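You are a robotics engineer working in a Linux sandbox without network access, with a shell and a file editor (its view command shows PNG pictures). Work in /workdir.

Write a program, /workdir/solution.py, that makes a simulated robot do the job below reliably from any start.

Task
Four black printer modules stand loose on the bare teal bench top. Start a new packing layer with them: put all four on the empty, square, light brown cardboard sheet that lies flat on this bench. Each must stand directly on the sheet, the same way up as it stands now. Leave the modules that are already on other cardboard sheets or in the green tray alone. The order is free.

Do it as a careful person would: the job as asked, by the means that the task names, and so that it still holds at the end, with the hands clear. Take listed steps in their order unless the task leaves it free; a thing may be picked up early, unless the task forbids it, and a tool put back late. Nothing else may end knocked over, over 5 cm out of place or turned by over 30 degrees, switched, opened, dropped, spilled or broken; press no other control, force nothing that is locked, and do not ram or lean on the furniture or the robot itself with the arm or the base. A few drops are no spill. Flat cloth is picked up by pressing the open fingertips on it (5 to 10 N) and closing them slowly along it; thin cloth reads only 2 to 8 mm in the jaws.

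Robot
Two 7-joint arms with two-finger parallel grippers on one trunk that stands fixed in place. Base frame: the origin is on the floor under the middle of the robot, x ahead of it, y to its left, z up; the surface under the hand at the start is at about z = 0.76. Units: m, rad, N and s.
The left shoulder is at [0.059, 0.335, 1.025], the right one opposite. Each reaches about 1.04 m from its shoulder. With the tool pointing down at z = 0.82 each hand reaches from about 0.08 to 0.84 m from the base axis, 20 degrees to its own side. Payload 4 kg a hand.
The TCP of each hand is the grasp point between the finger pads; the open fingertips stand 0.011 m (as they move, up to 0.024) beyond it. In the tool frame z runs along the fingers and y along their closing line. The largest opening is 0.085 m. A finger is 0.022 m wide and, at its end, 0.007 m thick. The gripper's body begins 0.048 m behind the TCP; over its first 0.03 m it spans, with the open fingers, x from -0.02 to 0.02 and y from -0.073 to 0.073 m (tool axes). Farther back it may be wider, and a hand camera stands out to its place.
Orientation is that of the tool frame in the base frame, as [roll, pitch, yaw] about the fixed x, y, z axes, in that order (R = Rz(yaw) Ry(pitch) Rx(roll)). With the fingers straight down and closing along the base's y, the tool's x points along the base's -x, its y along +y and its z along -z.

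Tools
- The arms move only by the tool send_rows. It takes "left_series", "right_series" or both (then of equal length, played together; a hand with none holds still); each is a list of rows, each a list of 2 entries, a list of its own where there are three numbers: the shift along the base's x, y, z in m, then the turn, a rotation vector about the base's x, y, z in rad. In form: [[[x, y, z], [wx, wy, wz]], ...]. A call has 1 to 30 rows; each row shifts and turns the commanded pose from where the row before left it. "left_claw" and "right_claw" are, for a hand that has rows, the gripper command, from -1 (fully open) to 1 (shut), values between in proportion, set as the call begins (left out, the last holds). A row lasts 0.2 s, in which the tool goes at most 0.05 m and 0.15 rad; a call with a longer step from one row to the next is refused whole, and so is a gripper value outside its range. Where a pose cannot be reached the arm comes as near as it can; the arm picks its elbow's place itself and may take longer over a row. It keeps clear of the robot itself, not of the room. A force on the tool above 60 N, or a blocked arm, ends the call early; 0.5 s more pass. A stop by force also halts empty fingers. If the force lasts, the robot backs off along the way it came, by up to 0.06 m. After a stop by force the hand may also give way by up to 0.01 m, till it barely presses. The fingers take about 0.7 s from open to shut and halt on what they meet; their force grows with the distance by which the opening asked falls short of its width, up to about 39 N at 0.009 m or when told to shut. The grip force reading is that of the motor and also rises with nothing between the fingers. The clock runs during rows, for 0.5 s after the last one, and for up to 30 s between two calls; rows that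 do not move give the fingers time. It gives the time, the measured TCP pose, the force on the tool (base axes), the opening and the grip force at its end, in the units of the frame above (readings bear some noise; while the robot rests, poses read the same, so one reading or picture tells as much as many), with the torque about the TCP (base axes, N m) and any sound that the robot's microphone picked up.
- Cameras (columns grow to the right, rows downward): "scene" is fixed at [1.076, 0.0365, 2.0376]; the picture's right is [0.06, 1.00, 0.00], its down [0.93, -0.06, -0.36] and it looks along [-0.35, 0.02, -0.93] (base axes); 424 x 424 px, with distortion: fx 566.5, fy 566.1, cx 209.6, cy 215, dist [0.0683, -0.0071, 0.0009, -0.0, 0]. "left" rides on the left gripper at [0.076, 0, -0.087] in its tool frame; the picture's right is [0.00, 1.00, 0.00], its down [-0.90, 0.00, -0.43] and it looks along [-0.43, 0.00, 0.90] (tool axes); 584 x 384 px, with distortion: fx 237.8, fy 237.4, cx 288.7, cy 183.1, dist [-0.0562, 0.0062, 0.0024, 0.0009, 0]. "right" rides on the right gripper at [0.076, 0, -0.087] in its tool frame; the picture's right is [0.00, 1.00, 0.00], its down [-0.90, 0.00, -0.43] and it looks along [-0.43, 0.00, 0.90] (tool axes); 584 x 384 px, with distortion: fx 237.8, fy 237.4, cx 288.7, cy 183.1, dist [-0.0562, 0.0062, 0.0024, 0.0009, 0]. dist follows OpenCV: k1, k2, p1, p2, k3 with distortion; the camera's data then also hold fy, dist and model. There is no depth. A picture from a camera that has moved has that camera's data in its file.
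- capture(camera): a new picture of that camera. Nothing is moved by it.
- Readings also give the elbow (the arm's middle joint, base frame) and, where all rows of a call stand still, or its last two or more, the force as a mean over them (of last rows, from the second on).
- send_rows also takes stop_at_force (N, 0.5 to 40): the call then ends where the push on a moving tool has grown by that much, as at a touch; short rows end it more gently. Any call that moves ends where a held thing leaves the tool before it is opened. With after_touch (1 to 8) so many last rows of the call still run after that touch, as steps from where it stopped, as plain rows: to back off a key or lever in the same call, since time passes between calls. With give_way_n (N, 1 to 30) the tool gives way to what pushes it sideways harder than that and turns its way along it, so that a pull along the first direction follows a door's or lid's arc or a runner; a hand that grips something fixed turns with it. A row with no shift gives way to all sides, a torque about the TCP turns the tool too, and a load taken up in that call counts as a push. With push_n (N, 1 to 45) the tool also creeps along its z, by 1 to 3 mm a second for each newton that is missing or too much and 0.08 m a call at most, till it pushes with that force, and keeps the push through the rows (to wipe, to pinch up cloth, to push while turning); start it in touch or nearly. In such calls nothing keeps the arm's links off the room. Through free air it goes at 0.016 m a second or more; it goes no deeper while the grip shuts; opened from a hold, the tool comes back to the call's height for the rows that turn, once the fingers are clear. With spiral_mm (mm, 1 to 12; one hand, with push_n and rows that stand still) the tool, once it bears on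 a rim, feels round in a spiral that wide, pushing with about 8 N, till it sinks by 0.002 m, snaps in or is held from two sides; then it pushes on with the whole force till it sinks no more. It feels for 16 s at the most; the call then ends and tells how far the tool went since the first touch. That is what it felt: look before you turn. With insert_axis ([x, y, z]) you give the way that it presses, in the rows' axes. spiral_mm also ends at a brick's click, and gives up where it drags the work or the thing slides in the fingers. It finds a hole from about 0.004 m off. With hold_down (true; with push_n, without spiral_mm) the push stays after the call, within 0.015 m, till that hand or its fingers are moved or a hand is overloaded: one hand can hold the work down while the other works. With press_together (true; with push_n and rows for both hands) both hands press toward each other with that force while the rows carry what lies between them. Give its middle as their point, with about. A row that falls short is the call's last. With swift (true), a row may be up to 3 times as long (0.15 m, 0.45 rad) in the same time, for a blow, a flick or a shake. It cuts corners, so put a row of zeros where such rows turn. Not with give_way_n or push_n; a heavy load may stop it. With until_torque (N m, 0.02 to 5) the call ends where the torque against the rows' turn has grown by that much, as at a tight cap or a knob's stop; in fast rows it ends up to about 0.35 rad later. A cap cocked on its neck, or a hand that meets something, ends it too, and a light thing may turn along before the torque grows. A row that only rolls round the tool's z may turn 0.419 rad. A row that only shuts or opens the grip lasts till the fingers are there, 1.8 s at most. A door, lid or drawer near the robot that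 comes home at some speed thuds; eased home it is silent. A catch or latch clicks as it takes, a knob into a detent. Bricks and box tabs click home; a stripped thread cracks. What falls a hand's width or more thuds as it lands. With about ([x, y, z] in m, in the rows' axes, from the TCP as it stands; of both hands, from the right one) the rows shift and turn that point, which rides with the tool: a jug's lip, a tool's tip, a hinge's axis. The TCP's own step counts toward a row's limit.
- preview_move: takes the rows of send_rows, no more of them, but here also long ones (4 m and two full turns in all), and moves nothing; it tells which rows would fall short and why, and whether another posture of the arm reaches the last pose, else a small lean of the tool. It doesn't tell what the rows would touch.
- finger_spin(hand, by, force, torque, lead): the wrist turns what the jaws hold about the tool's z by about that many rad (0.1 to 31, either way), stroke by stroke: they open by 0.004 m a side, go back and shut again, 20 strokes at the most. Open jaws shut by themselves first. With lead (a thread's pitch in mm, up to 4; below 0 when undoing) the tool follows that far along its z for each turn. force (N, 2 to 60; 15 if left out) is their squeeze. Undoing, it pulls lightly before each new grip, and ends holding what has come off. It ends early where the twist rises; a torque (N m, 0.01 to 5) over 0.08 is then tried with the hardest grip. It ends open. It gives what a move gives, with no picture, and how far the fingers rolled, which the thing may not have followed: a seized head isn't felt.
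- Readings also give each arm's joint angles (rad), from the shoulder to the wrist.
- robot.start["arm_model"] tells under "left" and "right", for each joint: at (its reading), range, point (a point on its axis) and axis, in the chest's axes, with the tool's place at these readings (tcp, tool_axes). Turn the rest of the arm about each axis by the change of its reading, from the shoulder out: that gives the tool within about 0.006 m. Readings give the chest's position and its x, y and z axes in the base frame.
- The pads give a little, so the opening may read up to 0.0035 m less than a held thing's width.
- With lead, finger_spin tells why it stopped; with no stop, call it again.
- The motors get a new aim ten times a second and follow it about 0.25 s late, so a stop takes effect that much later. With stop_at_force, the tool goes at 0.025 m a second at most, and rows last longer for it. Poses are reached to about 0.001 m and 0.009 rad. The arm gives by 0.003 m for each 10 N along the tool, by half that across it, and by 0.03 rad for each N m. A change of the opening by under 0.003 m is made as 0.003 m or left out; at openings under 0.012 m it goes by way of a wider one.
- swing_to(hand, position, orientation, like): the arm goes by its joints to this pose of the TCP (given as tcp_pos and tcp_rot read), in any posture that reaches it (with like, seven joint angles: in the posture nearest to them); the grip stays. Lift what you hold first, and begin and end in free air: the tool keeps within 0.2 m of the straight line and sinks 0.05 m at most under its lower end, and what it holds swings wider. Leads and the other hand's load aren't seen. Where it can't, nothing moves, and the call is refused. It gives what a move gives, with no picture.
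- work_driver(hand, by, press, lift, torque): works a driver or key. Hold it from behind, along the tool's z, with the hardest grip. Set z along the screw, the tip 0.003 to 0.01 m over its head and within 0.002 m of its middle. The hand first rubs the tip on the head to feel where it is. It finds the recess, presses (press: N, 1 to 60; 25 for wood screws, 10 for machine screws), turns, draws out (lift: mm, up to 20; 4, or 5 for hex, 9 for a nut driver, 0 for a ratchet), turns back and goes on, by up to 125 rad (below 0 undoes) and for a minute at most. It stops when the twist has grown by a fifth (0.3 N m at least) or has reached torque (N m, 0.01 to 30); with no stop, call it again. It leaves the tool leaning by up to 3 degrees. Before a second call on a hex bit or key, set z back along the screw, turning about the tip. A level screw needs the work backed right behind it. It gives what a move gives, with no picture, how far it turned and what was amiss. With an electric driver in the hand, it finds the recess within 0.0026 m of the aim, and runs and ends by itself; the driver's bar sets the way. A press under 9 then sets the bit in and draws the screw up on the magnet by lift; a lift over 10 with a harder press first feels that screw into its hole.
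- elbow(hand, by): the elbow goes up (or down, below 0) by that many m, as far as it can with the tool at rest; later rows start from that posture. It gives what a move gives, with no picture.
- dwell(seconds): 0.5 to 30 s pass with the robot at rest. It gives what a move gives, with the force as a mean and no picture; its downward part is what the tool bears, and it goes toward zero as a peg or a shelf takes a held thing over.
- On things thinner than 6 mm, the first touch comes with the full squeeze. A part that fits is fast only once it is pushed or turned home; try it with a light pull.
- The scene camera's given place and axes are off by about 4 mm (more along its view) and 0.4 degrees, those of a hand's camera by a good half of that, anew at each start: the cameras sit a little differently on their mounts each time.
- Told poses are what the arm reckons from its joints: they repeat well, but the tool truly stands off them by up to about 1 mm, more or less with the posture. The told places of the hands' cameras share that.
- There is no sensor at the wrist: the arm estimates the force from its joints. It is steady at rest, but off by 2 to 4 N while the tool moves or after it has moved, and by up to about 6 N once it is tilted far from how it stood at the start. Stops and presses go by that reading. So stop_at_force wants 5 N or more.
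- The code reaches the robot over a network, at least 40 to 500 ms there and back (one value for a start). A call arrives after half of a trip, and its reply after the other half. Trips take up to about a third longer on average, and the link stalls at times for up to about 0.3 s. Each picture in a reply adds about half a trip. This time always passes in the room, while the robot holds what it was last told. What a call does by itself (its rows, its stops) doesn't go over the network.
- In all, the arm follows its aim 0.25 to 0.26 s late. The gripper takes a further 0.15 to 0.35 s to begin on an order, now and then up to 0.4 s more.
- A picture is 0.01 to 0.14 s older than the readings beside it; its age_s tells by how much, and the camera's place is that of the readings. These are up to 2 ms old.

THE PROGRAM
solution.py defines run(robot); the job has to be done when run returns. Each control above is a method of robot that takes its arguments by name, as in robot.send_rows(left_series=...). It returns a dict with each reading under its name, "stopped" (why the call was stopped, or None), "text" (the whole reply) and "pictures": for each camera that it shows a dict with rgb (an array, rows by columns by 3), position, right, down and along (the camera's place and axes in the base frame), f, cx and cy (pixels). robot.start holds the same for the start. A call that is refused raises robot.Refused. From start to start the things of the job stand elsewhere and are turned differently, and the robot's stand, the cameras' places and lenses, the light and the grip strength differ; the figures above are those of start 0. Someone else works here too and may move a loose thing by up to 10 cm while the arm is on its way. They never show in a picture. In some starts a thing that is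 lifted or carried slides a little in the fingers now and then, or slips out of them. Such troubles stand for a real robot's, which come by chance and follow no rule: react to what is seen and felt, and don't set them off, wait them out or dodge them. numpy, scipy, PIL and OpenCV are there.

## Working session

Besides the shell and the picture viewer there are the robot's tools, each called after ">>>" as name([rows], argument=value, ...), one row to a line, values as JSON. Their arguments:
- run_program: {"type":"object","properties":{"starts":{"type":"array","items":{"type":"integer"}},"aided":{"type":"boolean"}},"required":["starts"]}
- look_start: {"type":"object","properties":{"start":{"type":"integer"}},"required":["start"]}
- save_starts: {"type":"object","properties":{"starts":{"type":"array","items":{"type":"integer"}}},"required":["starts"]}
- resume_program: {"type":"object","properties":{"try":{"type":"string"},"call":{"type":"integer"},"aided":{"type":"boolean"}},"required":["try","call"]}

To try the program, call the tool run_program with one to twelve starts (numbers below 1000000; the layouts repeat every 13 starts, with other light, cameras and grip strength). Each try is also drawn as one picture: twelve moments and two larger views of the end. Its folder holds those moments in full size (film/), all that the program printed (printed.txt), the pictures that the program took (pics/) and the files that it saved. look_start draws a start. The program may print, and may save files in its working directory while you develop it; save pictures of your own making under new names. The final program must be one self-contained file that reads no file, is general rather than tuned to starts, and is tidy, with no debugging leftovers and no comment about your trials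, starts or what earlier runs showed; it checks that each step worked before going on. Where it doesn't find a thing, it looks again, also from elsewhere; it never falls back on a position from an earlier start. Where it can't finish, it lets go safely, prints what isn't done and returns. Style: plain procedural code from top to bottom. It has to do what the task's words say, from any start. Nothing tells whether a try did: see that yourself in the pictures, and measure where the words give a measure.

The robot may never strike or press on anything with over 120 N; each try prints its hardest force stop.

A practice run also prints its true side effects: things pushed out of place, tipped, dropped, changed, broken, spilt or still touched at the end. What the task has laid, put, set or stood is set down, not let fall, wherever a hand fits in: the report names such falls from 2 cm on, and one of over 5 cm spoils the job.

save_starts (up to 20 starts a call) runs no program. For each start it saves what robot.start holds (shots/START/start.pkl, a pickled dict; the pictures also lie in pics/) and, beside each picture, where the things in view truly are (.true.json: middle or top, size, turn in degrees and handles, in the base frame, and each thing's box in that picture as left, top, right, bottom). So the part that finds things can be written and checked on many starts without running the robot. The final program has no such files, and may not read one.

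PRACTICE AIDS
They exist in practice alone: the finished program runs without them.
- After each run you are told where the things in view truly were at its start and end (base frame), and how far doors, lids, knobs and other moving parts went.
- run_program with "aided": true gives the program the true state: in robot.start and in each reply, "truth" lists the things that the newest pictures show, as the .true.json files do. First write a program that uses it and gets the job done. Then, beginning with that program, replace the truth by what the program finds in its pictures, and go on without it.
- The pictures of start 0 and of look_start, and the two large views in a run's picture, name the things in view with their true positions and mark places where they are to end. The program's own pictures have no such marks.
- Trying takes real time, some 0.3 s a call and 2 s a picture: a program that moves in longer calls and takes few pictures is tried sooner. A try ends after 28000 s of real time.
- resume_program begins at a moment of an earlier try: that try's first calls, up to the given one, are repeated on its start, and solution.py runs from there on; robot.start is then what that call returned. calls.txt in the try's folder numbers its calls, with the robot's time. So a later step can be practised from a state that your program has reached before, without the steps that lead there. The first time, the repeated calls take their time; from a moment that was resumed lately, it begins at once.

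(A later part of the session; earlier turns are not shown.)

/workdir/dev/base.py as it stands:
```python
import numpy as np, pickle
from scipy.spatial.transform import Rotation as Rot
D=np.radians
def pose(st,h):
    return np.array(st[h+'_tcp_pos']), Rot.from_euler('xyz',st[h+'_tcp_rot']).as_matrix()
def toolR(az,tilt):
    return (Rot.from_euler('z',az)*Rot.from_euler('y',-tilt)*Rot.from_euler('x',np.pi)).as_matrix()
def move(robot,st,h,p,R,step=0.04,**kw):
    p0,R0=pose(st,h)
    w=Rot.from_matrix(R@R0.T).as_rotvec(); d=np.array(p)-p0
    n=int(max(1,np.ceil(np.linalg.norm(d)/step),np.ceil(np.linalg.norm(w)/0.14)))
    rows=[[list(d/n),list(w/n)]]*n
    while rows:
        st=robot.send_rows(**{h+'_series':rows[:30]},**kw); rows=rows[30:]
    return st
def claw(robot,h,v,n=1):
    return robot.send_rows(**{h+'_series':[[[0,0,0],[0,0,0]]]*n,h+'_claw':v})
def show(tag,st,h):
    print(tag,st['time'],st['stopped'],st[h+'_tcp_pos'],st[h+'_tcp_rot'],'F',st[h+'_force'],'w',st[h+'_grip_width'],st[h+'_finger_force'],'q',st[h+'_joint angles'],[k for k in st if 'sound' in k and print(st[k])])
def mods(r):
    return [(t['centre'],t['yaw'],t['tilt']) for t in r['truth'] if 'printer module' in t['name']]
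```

```bash
cd /workdir; grep -v "^left_\|^right\|^chest\|^time" runs/003_start0/printed.txt | cut -c1-330; cat > dev/m3.py <<'E'
import pickle,cv2,numpy as np
o=pickle.load(open('runs/003_start0/close.pkl','rb'))
ims=[list(r['pictures'].values())[0]['rgb'][:,:,::-1] for r in o]
print(len(ims))
g=lambda i:(255*(i/255.)**0.6).astype(np.uint8)
sel=[0,1,2,3,4,6,7,11,12,16,17,18]
cv2.imwrite('dev/m1.png',g(np.vstack([np.hstack([ims[j] for j in sel[i:i+3]]) for i in (0,3,6,9)])))
E
python3 dev/m3.py
```

```text
view 3.7 None [0.5753, -0.1738, 0.8351] [3.14, 0.609, -2.895] F [3.0, 2.4, 0.5] w 0.0853 0.1 q [-0.276, 0.792, -0.866, 2.11, 1.986, 0.609, 1.307] []
view 10.7 None [0.5921, -0.1476, 0.8338] [-3.136, 0.608, 1.814] F [0.3, 0.8, -0.7] w 0.0853 0.0 q [0.429, 1.011, -0.412, 1.194, 0.888, 1.433, 0.761] []
view 17.5 None [0.6143, -0.1646, 0.8375] [3.138, 0.492, 0.243] F [-0.5, -0.4, -0.4] w 0.0853 0.0 q [0.276, 1.347, -0.031, 0.25, 0.012, 2.035, -0.044] []
view 23.9 None [0.6039, -0.1914, 0.8333] [3.138, 0.611, -1.323] F [-0.9, 0.1, 0.9] w 0.0853 0.1 q [-0.042, 0.932, 0.033, 1.283, -0.648, 1.223, -0.937] []
shut 31.1 None [0.5981, -0.1681, 0.8356] [-3.142, 0.0, 0.249] F [0.5, -1.0, -0.2] w 0.0 31.1 q [0.251, 0.798, -0.072, 1.361, 0.061, 0.984, -0.084] []
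probe 35.5 stopped in row 17 (right hand): the force on the tool changed by as much as was asked; the commanded pose now lies on the row's line, as far along as the tool got [0.6063, -0.1668, 0.7914] [3.142, 0.0, 0.241] F [-0.2, -0.8, 0.2] w 0.0 28.7 q [0.253, 0.876, -0.065, 1.36, 0.061, 0.908, -0.091] []
stopped in row 17 (right hand): the force on the tool changed by as much as was asked; the commanded pose now lies on the row's line, as far along as the tool got
[([0.598, -0.169, 0.776], 104.0, 0), ([0.87, 0.318, 0.776], -167.0, 0), ([0.872, 0.057, 0.776], -155.0, 0), ([0.889, -0.068, 0.776], -131.0, 0)]
down 41.6 None [0.5977, -0.1684, 0.7882] [3.138, 0.002, 0.249] F [0.5, -0.9, 0.2] w 0.0853 0.0 q [0.258, 0.866, -0.063, 1.398, 0.066, 0.881, -0.091] []
grip 43.8 None [0.5978, -0.1679, 0.7881] [3.138, 0.0, 0.249] F [0.5, -0.8, 0.0] w 0.0707 38.1 q [0.258, 0.867, -0.063, 1.398, 0.066, 0.88, -0.093] []
[([0.598, -0.168, 0.776], 104.0, 0), ([0.87, 0.318, 0.776], -167.0, 0), ([0.872, 0.057, 0.776], -155.0, 0), ([0.889, -0.068, 0.776], -131.0, 0)]
dwell 45.5 None [0.5978, -0.1679, 0.7881] [3.138, 0.0, 0.249] F [0.4, -0.8, -0.1] w 0.0707 39.0 q [0.258, 0.867, -0.063, 1.398, 0.066, 0.88, -0.093] []
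lift 46.5 None [0.5984, -0.1693, 0.8034] [3.138, 0.002, 0.241] F [-1.2, -0.5, -1.0] w 0.0707 39.1 q [0.257, 0.845, -0.061, 1.386, 0.063, 0.916, -0.094] []
[([0.599, -0.17, 0.792], 104.0, 0), ([0.87, 0.318, 0.776], -167.0, 0), ([0.872, 0.057, 0.776], -155.0, 0), ([0.889, -0.068, 0.776], -131.0, 0)]
dwell 48.3 None [0.5983, -0.1694, 0.803] [3.138, 0.002, 0.241] F [-1.1, -0.5, -1.1] w 0.0707 38.7 q [0.257, 0.845, -0.061, 1.386, 0.063, 0.916, -0.094] []
set 51.2 stopped in row 11 (right hand): the force on the tool changed by as much as was asked; the commanded pose now lies on the row's line, as far along as the tool got [0.5983, -0.1695, 0.7878] [3.14, 0.0, 0.239] F [0.0, -1.7, -0.8] w 0.0707 38.4 q [0.255, 0.866, -0.061, 1.4, 0.063, 0.878, -0.096] []
stopped in row 11 (right hand): the force on the tool changed by as much as was asked; the commanded pose now lies on the row's line, as far along as the tool got
[([0.598, -0.17, 0.776], 104.0, 0), ([0.87, 0.318, 0.776], -167.0, 0), ([0.872, 0.057, 0.776], -155.0, 0), ([0.889, -0.068, 0.776], -131.0, 0)]
open 52.5 None [0.5983, -0.1695, 0.7878] [3.14, 0.0, 0.246] F [0.7, -1.6, -1.2] w 0.0853 0.1 q [0.253, 0.866, -0.063, 1.398, 0.065, 0.878, -0.089] []
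[([0.598, -0.17, 0.776], 104.0, 0), ([0.87, 0.318, 0.776], -167.0, 0), ([0.872, 0.057, 0.776], -155.0, 0), ([0.889, -0.068, 0.776], -131.0, 0)]
down 58.2 None [0.5986, -0.1689, 0.7882] [-3.138, -0.002, 1.811] F [0.6, -0.5, 1.6] w 0.0853 0.0 q [0.056, 0.92, -0.436, 1.381, 0.428, 0.939, 1.216] []
grip 60.3 None [0.5986, -0.1691, 0.7885] [-3.14, 0.0, 1.811] F [0.5, -0.4, 1.7] w 0.0575 38.5 q [0.056, 0.918, -0.436, 1.382, 0.429, 0.937, 1.215] []
[([0.598, -0.17, 0.776], 104.0, 0), ([0.87, 0.318, 0.776], -167.0, 0), ([0.872, 0.057, 0.776], -155.0, 0), ([0.889, -0.068, 0.776], -131.0, 0)]
dwell 62.0 None [0.5986, -0.1691, 0.7885] [-3.14, 0.0, 1.811] F [0.6, -0.3, 1.9] w 0.0575 38.5 q [0.056, 0.918, -0.436, 1.382, 0.429, 0.937, 1.215] []
lift 63.0 None [0.5983, -0.1695, 0.8031] [-3.138, -0.002, 1.811] F [0.5, -0.3, 0.8] w 0.0575 38.5 q [0.051, 0.897, -0.445, 1.375, 0.419, 0.967, 1.222] []
[([0.598, -0.17, 0.791], 104.0, 0), ([0.87, 0.318, 0.776], -167.0, 0), ([0.872, 0.057, 0.776], -155.0, 0), ([0.889, -0.068, 0.776], -131.0, 0)]
dwell 64.8 None [0.5982, -0.1695, 0.8028] [-3.138, 0.0, 1.811] F [0.6, -0.2, 1.1] w 0.0575 38.4 q [0.051, 0.897, -0.445, 1.375, 0.419, 0.967, 1.222] []
set 67.6 stopped in row 11 (right hand): the force on the tool changed by as much as was asked; the commanded pose now lies on the row's line, as far along as the tool got [0.5979, -0.169, 0.7883] [3.136, 0.002, 1.82] F [1.4, 1.0, 1.7] w 0.0575 39.2 q [0.056, 0.913, -0.436, 1.395, 0.435, 0.923, 1.216] []
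stopped in row 11 (right hand): the force on the tool changed by as much as was asked; the commanded pose now lies on the row's line, as far along as the tool got
[([0.597, -0.17, 0.776], 104.0, 0), ([0.87, 0.318, 0.776], -167.0, 0), ([0.872, 0.057, 0.776], -155.0, 0), ([0.889, -0.068, 0.776], -131.0, 0)]
open 69.0 None [0.5979, -0.169, 0.7882] [3.136, 0.002, 1.82] F [1.4, 1.2, 1.2] w 0.0853 0.1 q [0.056, 0.913, -0.436, 1.395, 0.435, 0.925, 1.216] []
[([0.597, -0.17, 0.776], 104.0, 0), ([0.87, 0.318, 0.776], -167.0, 0), ([0.872, 0.057, 0.776], -155.0, 0), ([0.889, -0.068, 0.776], -131.0, 0)]
l 78.2 None [0.5444, 0.1686, 0.9785] [-3.126, 0.135, 1.964] F [-1.1, -0.3, -0.5] w 0.0853 0.1 q [-0.258, 1.407, -2.173, 1.435, 1.461, 2.049, 3.056] []
part 82.8 None [0.5502, -0.0495, 0.9208] [3.138, 0.0, 1.576] F [-0.3, -0.3, -0.8] w 0.0645 0.1 q [0.312, 0.74, -0.401, 1.237, 0.288, 1.216, 0.859] []
20
```

View /workdir/dev/m1.png

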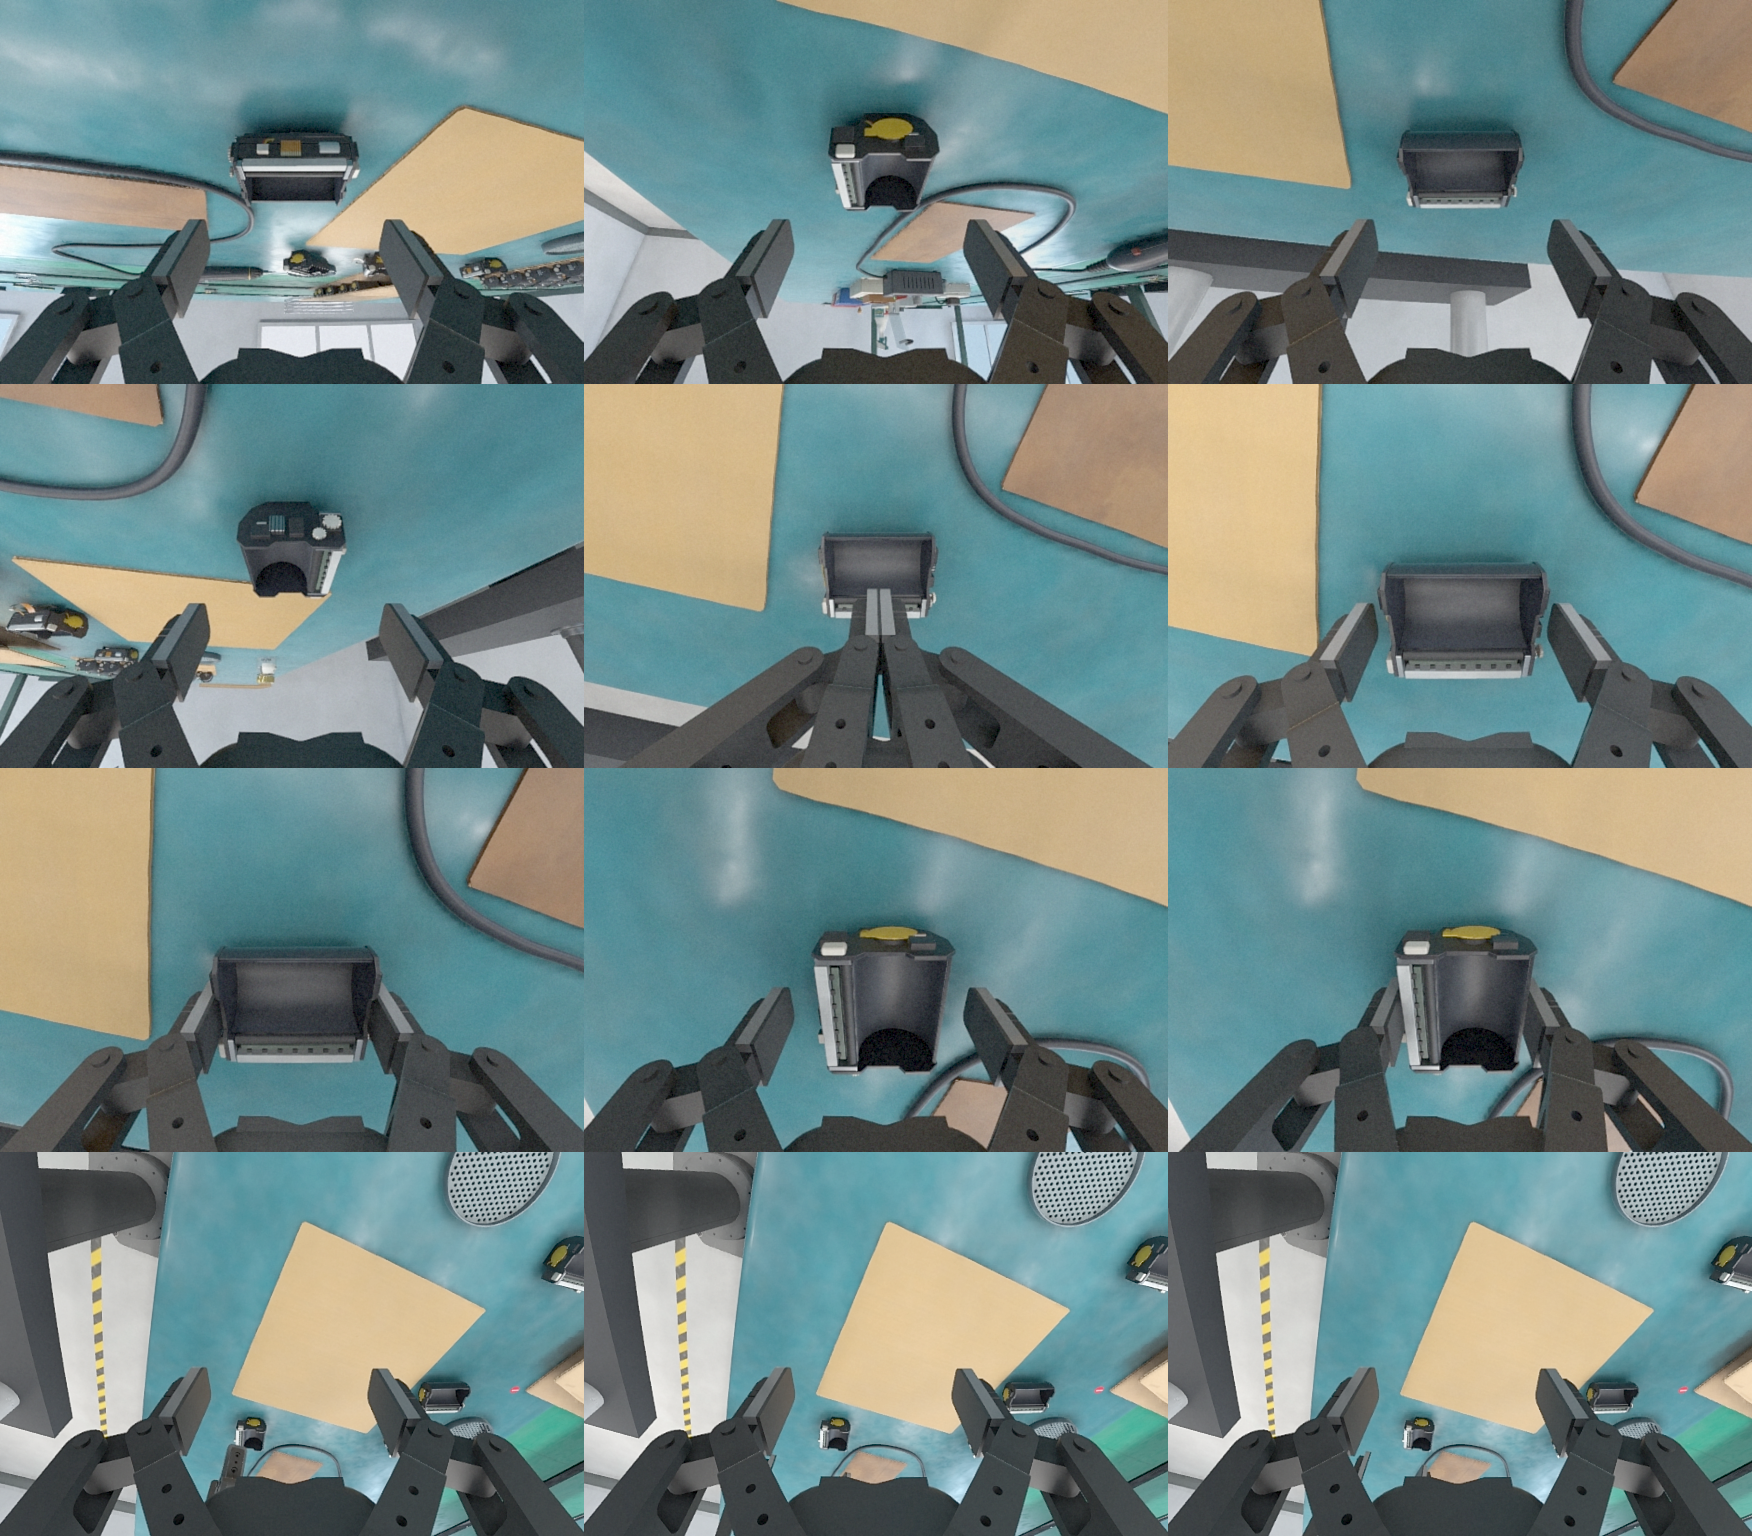

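```bash
cd /workdir; cat dev/base.py > solution.py; cat >> solution.py <<'E'
def run(robot):
    st=robot.start; out=[]
    def cap(cam):
        r=robot.capture(camera=cam); r['st']={k:v for k,v in st.items() if k!='pictures'}; out.append(r); return r
    st=move(robot,st,'left',[0.55,0.25,1.0],toolR(D(270),0)); show('l',st,'left')
    st=move(robot,st,'right',[0.55,-0.1,0.95],toolR(D(90),0))
    st=move(robot,st,'right',[0.55,-0.1,0.95],toolR(D(0),0)); show('r',st,'right')
    st=move(robot,st,'left',[0.55,0.1,0.95],toolR(D(270),D(0))); 
    st=move(robot,st,'left',[0.55,0.2,1.08],toolR(D(270),D(80))); show('l',st,'left'); cap('left')
    st=move(robot,st,'right',[0.55,-0.1,0.95],toolR(D(90),0)); cap('left')
    st=move(robot,st,'right',[0.55,-0.3,1.0],toolR(D(0),D(20)))
    st=move(robot,st,'left',[0.6,0.25,1.0],toolR(D(0),D(20))); show('l',st,'left')
    # tail module, front-back grip with the right hand
    h='right'; yaw=D(-155); c=np.array([0.872,0.057,0.776]); fy=np.array([-np.sin(yaw),np.cos(yaw),0])
    c=c-fy*0.010
    t=D(40); R=toolR(D(25),t); g=c.copy(); g[2]=0.764+0.02*np.cos(t)+0.011*np.sin(t)
    r=robot.preview_move(right_series=[[list(g+[0.2,0,0]-pose(st,h)[0]),list(Rot.from_matrix(R@pose(st,h)[1].T).as_rotvec())]]); print(r)
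    r=robot.preview_move(right_series=[[list(g-pose(st,h)[0]),list(Rot.from_matrix(R@pose(st,h)[1].T).as_rotvec())]]); print(r)
    st=move(robot,st,h,g-R[:,2]*0.06+[0,0,0.08],R); show('over',st,h); cap(h)
    st=move(robot,st,h,g-R[:,2]*0.06,R); show('pre',st,h); cap(h)
    st=move(robot,st,h,g,R,step=0.005,stop_at_force=8); show('down',st,h); print(g); print(mods(cap(h))); cap('scene')
    st=claw(robot,h,1); show('grip',st,h); print(mods(cap(h)))
    st=move(robot,st,h,g+[0,0,0.015],R,step=0.01); show('lift',st,h); print(mods(cap(h)))
    R=toolR(D(0),t)
    st=move(robot,st,h,[0.6,0.0,g[2]+0.015],R,step=0.02); show('carry',st,h); print(mods(cap(h))); cap('scene')
    st=move(robot,st,h,[0.6,0.0,g[2]-0.002],R,step=0.002,stop_at_force=6); show('set',st,h); print(mods(cap(h)))
    st=claw(robot,h,-1); show('open',st,h); print(mods(cap(h)))
    st=move(robot,st,h,pose(st,h)[0]-R[:,2]*0.06,R); print(mods(cap(h)))
    st=move(robot,st,h,[0.55,-0.3,1.0],toolR(D(0),D(20)))
    # misaligned grip with the left hand
    h='left'; c=np.array([0.87,0.318,0.776]); t=D(30); R=toolR(D(13-15),t); g=c.copy(); g[2]=0.764+0.02*np.cos(t)+0.011*np.sin(t)
    st=move(robot,st,h,g-R[:,2]*0.06+[0,0,0.08],R); show('over',st,h); cap(h)
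    st=move(robot,st,h,g-R[:,2]*0.06,R); show('pre',st,h); cap(h)
    st=move(robot,st,h,g,R,step=0.005,stop_at_force=8); show('down',st,h); print(g); print(mods(cap(h)))
    st=claw(robot,h,1); show('grip',st,h); print(mods(cap(h)))
    st=move(robot,st,h,g+[0,0,0.015],R,step=0.01); show('lift',st,h); print(mods(cap(h)))
    st=move(robot,st,h,g+[0,0,-0.003],R,step=0.002,stop_at_force=6); show('set',st,h); print(mods(cap(h)))
    st=claw(robot,h,-1); show('open',st,h); print(mods(cap(h)))
    st=move(robot,st,h,pose(st,h)[0]-R[:,2]*0.06,R)
    pickle.dump(out,open('close.pkl','wb'))
E
```

```text
(no output)
```

>>> run_program(starts=[0], aided=true)

```text
start 0: the program ran to its end; ended at 64 s after 48 calls; force stops 0; side effects: none; picture: runs/004_start0/film.png
truly, at the start (base frame, m): printer module middle [0.598, -0.169, 0.776], turned 104.0 degrees; square cardboard sheet middle [0.678, 0.065, 0.761], turned -90.0 degrees; printer module middle [0.87, 0.318, 0.776], turned -167.0 degrees; printer module middle [0.872, 0.057, 0.776], turned -155.0 degrees; tested printer module middle [0.889, -0.068, 0.776], turned -131.0 degrees; screw jar lid middle [0.53, 0.35, 0.814], turned -90.0 degrees; screw jar middle [0.53, 0.35, 0.789], turned -90.0 degrees; spare screw tray middle [0.7, 0.35, 0.767], turned -90.0 degrees; cardboard offcut middle [0.73, -0.362, 0.761], turned -91.0 degrees; screwdriver cord middle [0.807, -0.388, 0.766]
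truly, at the end (base frame, m): printer module middle [0.598, -0.169, 0.776], turned 104.0 degrees; square cardboard sheet middle [0.678, 0.065, 0.761], turned -90.0 degrees; printer module middle [0.871, 0.315, 0.776], turned -176.0 degrees; printer module middle [0.601, -0.01, 0.779], turned 177.0 degrees; tested printer module middle [0.889, -0.068, 0.776], turned -131.0 degrees; spare screw tray middle [0.7, 0.35, 0.767], turned -90.0 degrees; red sticker middle [1.005, 0.122, 0.76], turned -90.0 degrees; small module board middle [0.876, 0.047, 0.761], turned -155.0 degrees; cardboard offcut middle [0.73, -0.362, 0.761], turned -91.0 degrees; screw jar lid middle [0.53, 0.35, 0.814], turned -90.0 degrees; screw jar middle [0.53, 0.35, 0.789], turned -90.0 degrees; screwdriver cord middle [0.807, -0.388, 0.766]; screw tray middle [1.009, -0.016, 0.767], turned -90.0 degrees; wide cardboard sheet middle [0.875, 0.71, 0.761], turned -90.0 degrees; short cardboard sheet middle [1.236, 0.257, 0.763], turned -90.0 degrees; supply switch middle [0.767, -0.608, 0.819], turned to 11.0 degrees (shut -11.0, open 11.0)
truly, parts that move: supply switch turns from -11 (shut) to 11 (open) degrees: 11 at the start, 11 to 11 on the way, 11 at the end; screwdriver speed dial turns from -50 (shut) to 50 (open) degrees: 50 at the start, 50 to 50 on the way, 50 at the end; start lever turns from 0 (shut) to 5 (open) degrees: -0 at the start, -0 to -0 on the way, -0 at the end; screwdriver bit turns from 0 (shut) to 360 (open) degrees: 0 at the start, 0 to 0 on the way, 0 at the end
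0] F [1.8, 2.1, 1.4] w 0.0572 38.6 q [1.175, 0.948, 0.653, 1.782, 0.113, 0.037, -1.0] []
[([0.598, -0.169, 0.776], 104.0, 0), ([0.87, 0.318, 0.776], -167.0, 0), ([0.601, -0.011, 0.779], -180.0, 10), ([0.889, -0.068, 0.776], -131.0, 0)]
open 42.8 None [0.6001, 0.0, 0.7897] [-3.138, -0.698, -0.002] F [1.9, 2.2, 1.0] w 0.0853 0.0 q [1.175, 0.948, 0.653, 1.782, 0.113, 0.035, -1.0] []
[([0.598, -0.169, 0.776], 104.0, 0), ([0.87, 0.318, 0.776], -167.0, 0), ([0.601, -0.01, 0.779], 177.0, 0), ([0.889, -0.068, 0.776], -131.0, 0)]
[([0.598, -0.169, 0.776], 104.0, 0), ([0.87, 0.318, 0.776], -167.0, 0), ([0.601, -0.01, 0.779], 177.0, 0), ([0.889, -0.068, 0.776], -131.0, 0)]
over 50.2 None [0.8403, 0.319, 0.9193] [-3.142, -0.525, -0.037] F [-0.8, -0.9, -1.8] w 0.0853 0.0 q [0.134, 0.899, 0.304, 1.018, -0.375, 0.744, 0.244] []
pre 51.7 None [0.8401, 0.3191, 0.8389] [-3.142, -0.525, -0.037] F [-2.2, -1.7, -2.0] w 0.0853 0.1 q [0.134, 0.988, 0.288, 1.101, -0.449, 0.576, 0.318] []
down 55.0 None [0.8691, 0.3179, 0.7867] [3.141, -0.518, -0.03] F [-3.0, -1.6, -0.4] w 0.0853 0.1 q [0.122, 1.133, 0.29, 0.951, -0.452, 0.588, 0.281] []
[0.87       0.318      0.78682051]
[([0.598, -0.169, 0.776], 104.0, 0), ([0.87, 0.318, 0.776], -167.0, 0), ([0.601, -0.01, 0.779], 177.0, 0), ([0.889, -0.068, 0.776], -131.0, 0)]
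grip 57.8 None [0.8698, 0.3177, 0.7875] [-3.141, -0.52, -0.03] F [-1.8, -1.5, 0.2] w 0.0597 38.5 q [0.122, 1.133, 0.291, 0.949, -0.45, 0.588, 0.279] []
[([0.598, -0.169, 0.776], 104.0, 0), ([0.87, 0.314, 0.776], -176.0, 0), ([0.601, -0.01, 0.779], 177.0, 0), ([0.889, -0.068, 0.776], -131.0, 0)]
lift 59.0 None [0.8698, 0.3179, 0.8] [-3.141, -0.519, -0.038] F [-2.1, -0.8, -2.2] w 0.0597 38.4 q [0.119, 1.115, 0.29, 0.944, -0.445, 0.611, 0.284] []
[([0.598, -0.169, 0.776], 104.0, 0), ([0.87, 0.315, 0.789], -176.0, 0), ([0.601, -0.01, 0.779], 177.0, 0), ([0.889, -0.068, 0.776], -131.0, 0)]
set 61.5 None [0.8704, 0.3182, 0.7873] [-3.141, -0.527, -0.031] F [-3.0, -1.4, 2.0] w 0.0597 37.9 q [0.119, 1.131, 0.283, 0.958, -0.45, 0.572, 0.286] []
[([0.598, -0.169, 0.776], 104.0, 0), ([0.871, 0.315, 0.776], -176.0, 0), ([0.601, -0.01, 0.779], 177.0, 0), ([0.889, -0.068, 0.776], -131.0, 0)]
open 63.3 None [0.8703, 0.3182, 0.7872] [-3.141, -0.527, -0.033] F [-1.5, -1.8, -1.3] w 0.0853 0.0 q [0.117, 1.129, 0.281, 0.958, -0.449, 0.572, 0.288] []
[([0.598, -0.169, 0.776], 104.0, 0), ([0.871, 0.315, 0.776], -176.0, 0), ([0.601, -0.01, 0.779], 177.0, 0), ([0.889, -0.068, 0.776], -131.0, 0)]
```

```bash
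cd /workdir; head -22 runs/004_start0/printed.txt | cut -c1-600; cat > dev/m3.py <<'E'
import pickle,cv2,numpy as np
o=pickle.load(open('runs/004_start0/close.pkl','rb'))
ims=[list(r['pictures'].values())[0]['rgb'][:,:,::-1] for r in o]
print(len(ims))
g=lambda i:(255*(i/255.)**0.6).astype(np.uint8)
sel=[0,1,3,4,6,7,8,12,16]
cv2.imwrite('dev/m1.png',g(np.vstack([np.hstack([ims[j] for j in sel[i:i+3]]) for i in (0,3,6)])))
for r in o:
    print([(t['centre'],t['size'],t['yaw'],t.get('tilt')) for t in r['truth'] if 'board' in t['name'] and 'card' not in t['name']],end=';')
E
python3 dev/m3.py
```

```text
l 3.1 None [0.5505, 0.2502, 1.0009] [3.14, 0.0, -1.573] F [-1.8, 0.2, -0.6] w 0.0853 0.1 q [-0.051, 0.511, -0.346, 1.358, 0.173, 1.304, 1.272] []
r 9.1 None [0.5497, -0.1015, 0.9495] [-3.138, -0.005, 0.003] F [0.8, 1.2, 0.1] w 0.0853 0.1 q [0.337, 0.628, -0.175, 1.302, 0.108, 1.215, -0.513] []
l 13.3 None [0.5503, 0.2005, 1.0812] [3.124, -1.398, -1.548] F [-0.5, -3.7, -1.9] w 0.0853 0.0 q [-0.85, 0.956, -0.951, 1.527, -0.705, 1.227, 2.004] []
l 23.3 None [0.6002, 0.2505, 1.0007] [3.14, -0.351, 0.002] F [-2.8, -0.9, -0.7] w 0.0853 0.1 q [0.513, 0.387, 0.475, 1.623, -0.192, 0.826, 0.003] []
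{'stopped': None, 'text': 'right hand would fall short: row 1 (row 1: joint 4 at its end (1 is at the shoulder); short by 0.193 m and 0.157 rad; no clear posture reaches the last pose from here)', 'right hand would fall short': 'row 1 (row 1: joint 4 at its end (1 is at the shoulder); short by 0.193 m and 0.157 rad; no clear posture reaches the last pose from here)', 'truth': [{'name': 'printer module', 'centre': [0.598, -0.169, 0.776], 'size': [0.071, 0.06, 0.032], 'yaw': 104.0, 'tilt': 0, 'foot_top_z': [0.76, 0.792]}, {'name': 'square cardboard sheet', 'centre': [0.678, 0.065, 0.761], 'size'
{'stopped': None, 'text': 'every row is in reach', 'every row is in reach': '', 'truth': [{'name': 'printer module', 'centre': [0.598, -0.169, 0.776], 'size': [0.071, 0.06, 0.032], 'yaw': 104.0, 'tilt': 0, 'foot_top_z': [0.76, 0.792]}, {'name': 'square cardboard sheet', 'centre': [0.678, 0.065, 0.761], 'size': [0.31, 0.285, 0.003], 'yaw': -90.0, 'tilt': 0, 'foot_top_z': [0.76, 0.763]}, {'name': 'printer module', 'centre': [0.87, 0.318, 0.776], 'size': [0.071, 0.06, 0.032], 'yaw': -167.0, 'tilt': 0, 'foot_top_z': [0.76, 0.792]}, {'name': 'printer module', 'centre': [0.872, 0.057, 0.776], 'size'
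over 26.8 None [0.8334, 0.0498, 0.9122] [3.138, -0.7, 0.44] F [3.2, 1.7, 1.2] w 0.0853 0.0 q [0.379, 1.049, -0.241, 0.824, 0.361, 0.597, -0.213] []
pre 28.1 None [0.8324, 0.0504, 0.8325] [3.14, -0.7, 0.44] F [2.1, 1.6, -1.7] w 0.0853 0.0 q [0.393, 1.134, -0.19, 0.895, 0.374, 0.436, -0.257] []
down 31.6 None [0.8676, 0.0659, 0.7866] [3.14, -0.696, 0.431] F [2.0, 1.0, 1.4] w 0.0853 0.1 q [0.408, 1.321, -0.213, 0.613, 0.358, 0.531, -0.202] []
[0.86777382 0.06606308 0.78639155]
[([0.598, -0.169, 0.776], 104.0, 0), ([0.87, 0.318, 0.776], -167.0, 0), ([0.872, 0.057, 0.776], -155.0, 1), ([0.889, -0.068, 0.776], -131.0, 0)]
grip 33.8 None [0.8676, 0.0655, 0.7869] [3.138, -0.698, 0.431] F [2.4, 0.3, 1.7] w 0.0572 38.4 q [0.408, 1.319, -0.211, 0.616, 0.36, 0.529, -0.202] []
[([0.598, -0.169, 0.776], 104.0, 0), ([0.87, 0.318, 0.776], -167.0, 0), ([0.873, 0.056, 0.776], -155.0, 10), ([0.889, -0.068, 0.776], -131.0, 0)]
lift 35.0 None [0.8682, 0.066, 0.8012] [-3.138, -0.689, 0.436] F [1.0, 1.8, 0.0] w 0.0572 38.4 q [0.401, 1.309, -0.234, 0.592, 0.349, 0.572, -0.173] []
[([0.598, -0.169, 0.776], 104.0, 0), ([0.87, 0.318, 0.776], -167.0, 0), ([0.873, 0.056, 0.79], -154.0, 10), ([0.889, -0.068, 0.776], -131.0, 0)]
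carry 38.5 None [0.5984, 0.001, 0.8014] [-3.138, -0.707, -0.002] F [2.9, 1.7, 0.0] w 0.0572 38.8 q [1.194, 0.929, 0.67, 1.791, 0.119, 0.044, -1.002] []
[([0.598, -0.169, 0.776], 104.0, 0), ([0.87, 0.318, 0.776], -167.0, 0), ([0.6, -0.01, 0.79], -180.0, 10), ([0.889, -0.068, 0.776], -131.0, 0)]
set 41.2 stopped in row 9 (right hand): the force on the tool changed by as much as was asked; the commanded pose now lies on the row's line, as far along as the tool got [0.6001, 0.0, 0.7897] [-3.138, -0.698, 0.0] F [1.8, 2.1, 1.4] w 0.0572 38.6 q [1.175, 0.948, 0.653, 1.782, 0.113, 0.037, -1.0] []
[([0.598, -0.169, 0.776], 104.0, 0), ([0.87, 0.318, 0.776], -167.0, 0), ([0.601, -0.011, 0.779], -180.0, 10), ([0.889, -0.068, 0.776], -131.0, 0)]
open 42.8 None [0.6001, 0.0, 0.7897] [-3.138, -0.698, -0.002] F [1.9, 2.2, 1.0] w 0.0853 0.0 q [1.175, 0.948, 0.653, 1.782, 0.113, 0.035, -1.0] []
[([0.598, -0.169, 0.776], 104.0, 0), ([0.87, 0.318, 0.776], -167.0, 0), ([0.601, -0.01, 0.779], 177.0, 0), ([0.889, -0.068, 0.776], -131.0, 0)]
[([0.598, -0.169, 0.776], 104.0, 0), ([0.87, 0.318, 0.776], -167.0, 0), ([0.601, -0.01, 0.779], 177.0, 0), ([0.889, -0.068, 0.776], -131.0, 0)]
20
[];[];[];[];[];[];[];[];[];[([0.876, 0.047, 0.761], [0.054, 0.011, 0.004], -155.0, 2)];[([0.876, 0.047, 0.761], [0.054, 0.011, 0.004], -155.0, 2)];[([0.876, 0.047, 0.761], [0.054, 0.011, 0.004], -155.0, 2)];[([0.876, 0.047, 0.761], [0.054, 0.011, 0.004], -155.0, 2)];[([0.862, 0.59, 0.786], [0.054, 0.011, 0.004], 90.0, 180), ([0.93, 0.588, 0.786], [0.054, 0.011, 0.004], 87.0, 180), ([0.876, 0.047, 0.761], [0.054, 0.011, 0.004], -155.0, 2)];[([0.876, 0.047, 0.761], [0.054, 0.011, 0.004], -155.0, 2), ([0.93, 0.588, 0.786], [0.054, 0.011, 0.004], 87.0, 180), ([0.997, 0.59, 0.786], [0.054, 0.011, 0.004], 89.0, 180)];[([0.876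, 0.047, 0.761], [0.054, 0.011, 0.004], -155.0, 2)];[([0.876, 0.047, 0.761], [0.054, 0.011, 0.004], -155.0, 2)];[([0.876, 0.047, 0.761], [0.054, 0.011, 0.004], -155.0, 2)];[([0.876, 0.047, 0.761], [0.054, 0.011, 0.004], -155.0, 2)];[([0.876, 0.047, 0.761], [0.054, 0.011, 0.004], -155.0, 2)];
```

View /workdir/dev/m1.png

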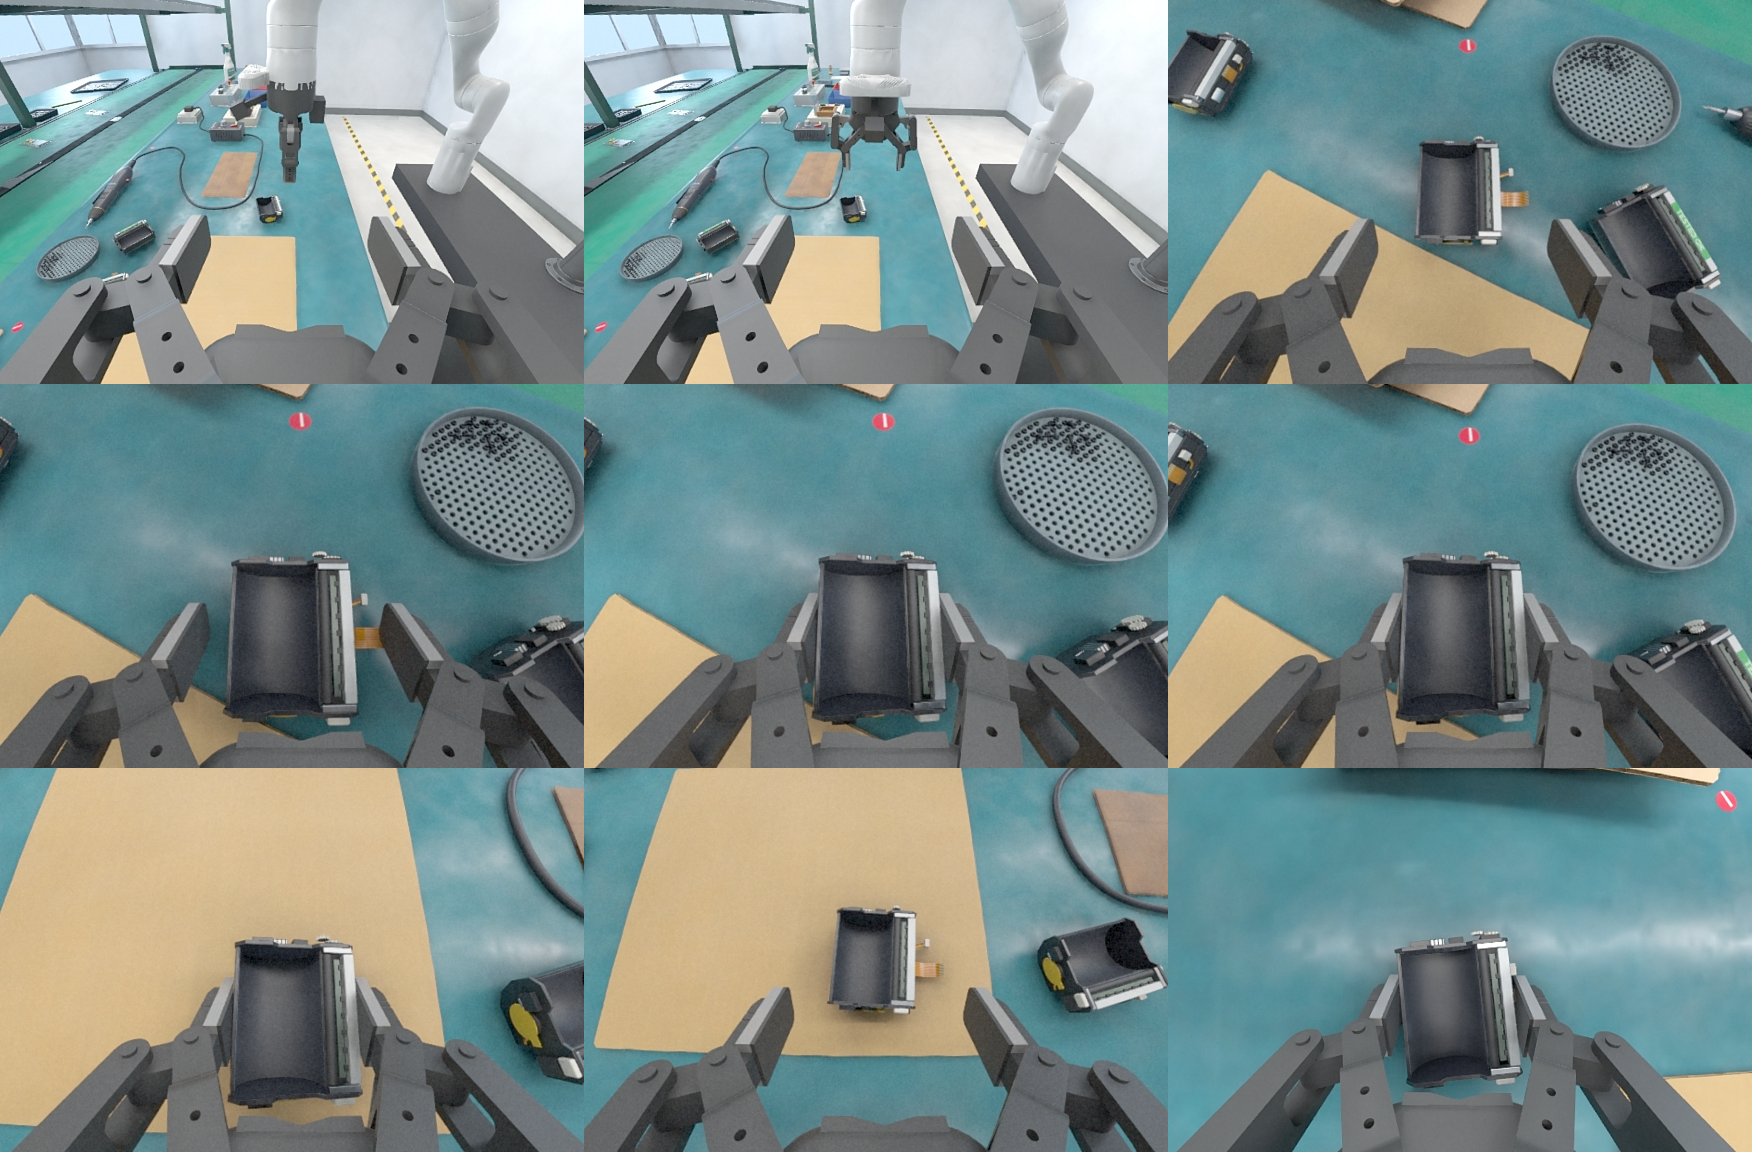

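```bash
cd /workdir; cat > dev/cam.py <<'E'
import numpy as np, cv2, pickle
from scipy.spatial.transform import Rotation as Rot
def project(pic, pts, shift=0):
    d=np.asarray(pts,float)-pic['position']-shift
    z=d@pic['along']; x=d@pic['right']/z; y=d@pic['down']/z
    k1,k2,p1,p2,k3=pic['dist']; r=x*x+y*y; g=1+r*(k1+r*(k2+r*k3))
    return np.stack([pic['cx']+pic['f']*(x*g+2*p1*x*y+p2*(r+2*x*x)), pic['cy']+pic['fy']*(y*g+p1*(r+2*y*y)+2*p2*x*y)],-1)
def pose(st,h):
    return np.array(st[h+'_tcp_pos']), Rot.from_euler('xyz',st[h+'_tcp_rot']).as_matrix()
E
cat > dev/fing.py <<'E'
import sys; sys.path.insert(0,'dev')
from cam import *
ims=[]
for s in range(20):
  d=pickle.load(open(f'shots/{s}/start.pkl','rb'))
  for h in ('left','right'):
    pic=d['pictures'][h]; p,R=pose(d,h)
    if h=='left': print(s,np.round((pic['position']-p)@R,4),np.round(pic['along']@R,3),pic['f'],pic['cx'],pic['cy'],pic['rgb'].shape,d['pictures']['scene']['f'],d['pictures']['scene']['rgb'].shape)
    if s not in (0,1,4,9): continue
    k=3; x0,y0=140,195
    im=cv2.resize(pic['rgb'][y0:y0+120,x0:x0+300,::-1],None,fx=k,fy=k,interpolation=cv2.INTER_CUBIC); im=(255*(im/255.)**.6).astype(np.uint8)
    for sg in (1,-1):
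      c=np.array([[x,sg*y,z] for x in (-.011,.011) for y in (.04265,.04965) for z in (-.0265,.011)])
      uv=(project(pic,p+c@R.T)-[x0,y0]+.5)*k
      for i in range(8):
        for j in range(i):
          if bin(i^j).count('1')==1: cv2.line(im,tuple(uv[i].astype(int)),tuple(uv[j].astype(int)),(0,0,255),1)
    ims.append(im)
cv2.imwrite('dev/m1.png',np.vstack([np.hstack(ims[i:i+2]) for i in range(0,8,2)]))
E
python3 dev/fing.py
```

```text
0 [ 0.0751 -0.0003 -0.0868] [-0.429  0.     0.903] 237.8 288.7 183.1 (384, 584, 3) 566.5 (424, 424, 3)
1 [ 0.0752  0.0004 -0.0866] [-0.429  0.001  0.903] 237.8 288.7 183.1 (384, 584, 3) 284.8 (424, 424, 3)
2 [ 0.0761  0.0002 -0.0866] [-0.43   0.     0.903] 237.8 288.7 183.1 (384, 584, 3) 417.3 (424, 424, 3)
3 [ 0.0759 -0.     -0.0869] [-0.43  -0.002  0.903] 237.8 288.7 183.1 (384, 584, 3) 317.6 (424, 424, 3)
4 [ 0.0763  0.0003 -0.0865] [-0.43  -0.001  0.903] 237.8 288.7 183.1 (384, 584, 3) 323.9 (424, 424, 3)
5 [ 0.0751 -0.0003 -0.0868] [-0.429 -0.001  0.903] 237.8 288.7 183.1 (384, 584, 3) 327.7 (424, 424, 3)
6 [ 0.0759  0.0006 -0.0867] [-0.431 -0.001  0.903] 237.8 288.7 183.1 (384, 584, 3) 333.0 (424, 424, 3)
7 [ 0.076   0.0003 -0.0868] [-0.429 -0.002  0.903] 237.8 288.7 183.1 (384, 584, 3) 461.5 (424, 424, 3)
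8 [ 0.076   0.0006 -0.0867] [-0.43  -0.002  0.903] 237.8 288.7 183.1 (384, 584, 3) 327.0 (424, 424, 3)
9 [ 0.0768  0.0003 -0.0863] [-0.433  0.001  0.901] 237.8 288.7 183.1 (384, 584, 3) 313.1 (424, 424, 3)
10 [ 0.0759 -0.0006 -0.0868] [-0.431 -0.     0.902] 237.8 288.7 183.1 (384, 584, 3) 374.2 (424, 424, 3)
11 [ 0.0758  0.0007 -0.0869] [-0.431 -0.002  0.902] 237.8 288.7 183.1 (384, 584, 3) 424.0 (424, 424, 3)
12 [ 0.0755  0.0004 -0.0866] [-0.43  -0.001  0.903] 237.8 288.7 183.1 (384, 584, 3) 282.7 (424, 424, 3)
13 [ 0.0752 -0.0002 -0.0868] [-0.432  0.002  0.902] 237.8 288.7 183.1 (384, 584, 3) 321.7 (424, 424, 3)
14 [ 0.0754  0.0003 -0.0865] [-0.43  -0.     0.903] 237.8 288.7 183.1 (384, 584, 3) 322.4 (424, 424, 3)
15 [ 0.0754 -0.0001 -0.0866] [-0.432 -0.     0.902] 237.8 288.7 183.1 (384, 584, 3) 383.2 (424, 424, 3)
16 [ 0.0756 -0.0002 -0.0869] [-0.43   0.002  0.903] 237.8 288.7 183.1 (384, 584, 3) 266.2 (424, 424, 3)
17 [ 0.0753 -0.0004 -0.0866] [-0.43   0.001  0.903] 237.8 288.7 183.1 (384, 584, 3) 321.4 (424, 424, 3)
18 [ 0.0755  0.0004 -0.0865] [-0.429  0.001  0.903] 237.8 288.7 183.1 (384, 584, 3) 525.2 (424, 424, 3)
19 [ 0.0758 -0.0001 -0.0867] [-0.43  -0.001  0.903] 237.8 288.7 183.1 (384, 584, 3) 382.8 (424, 424, 3)
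```

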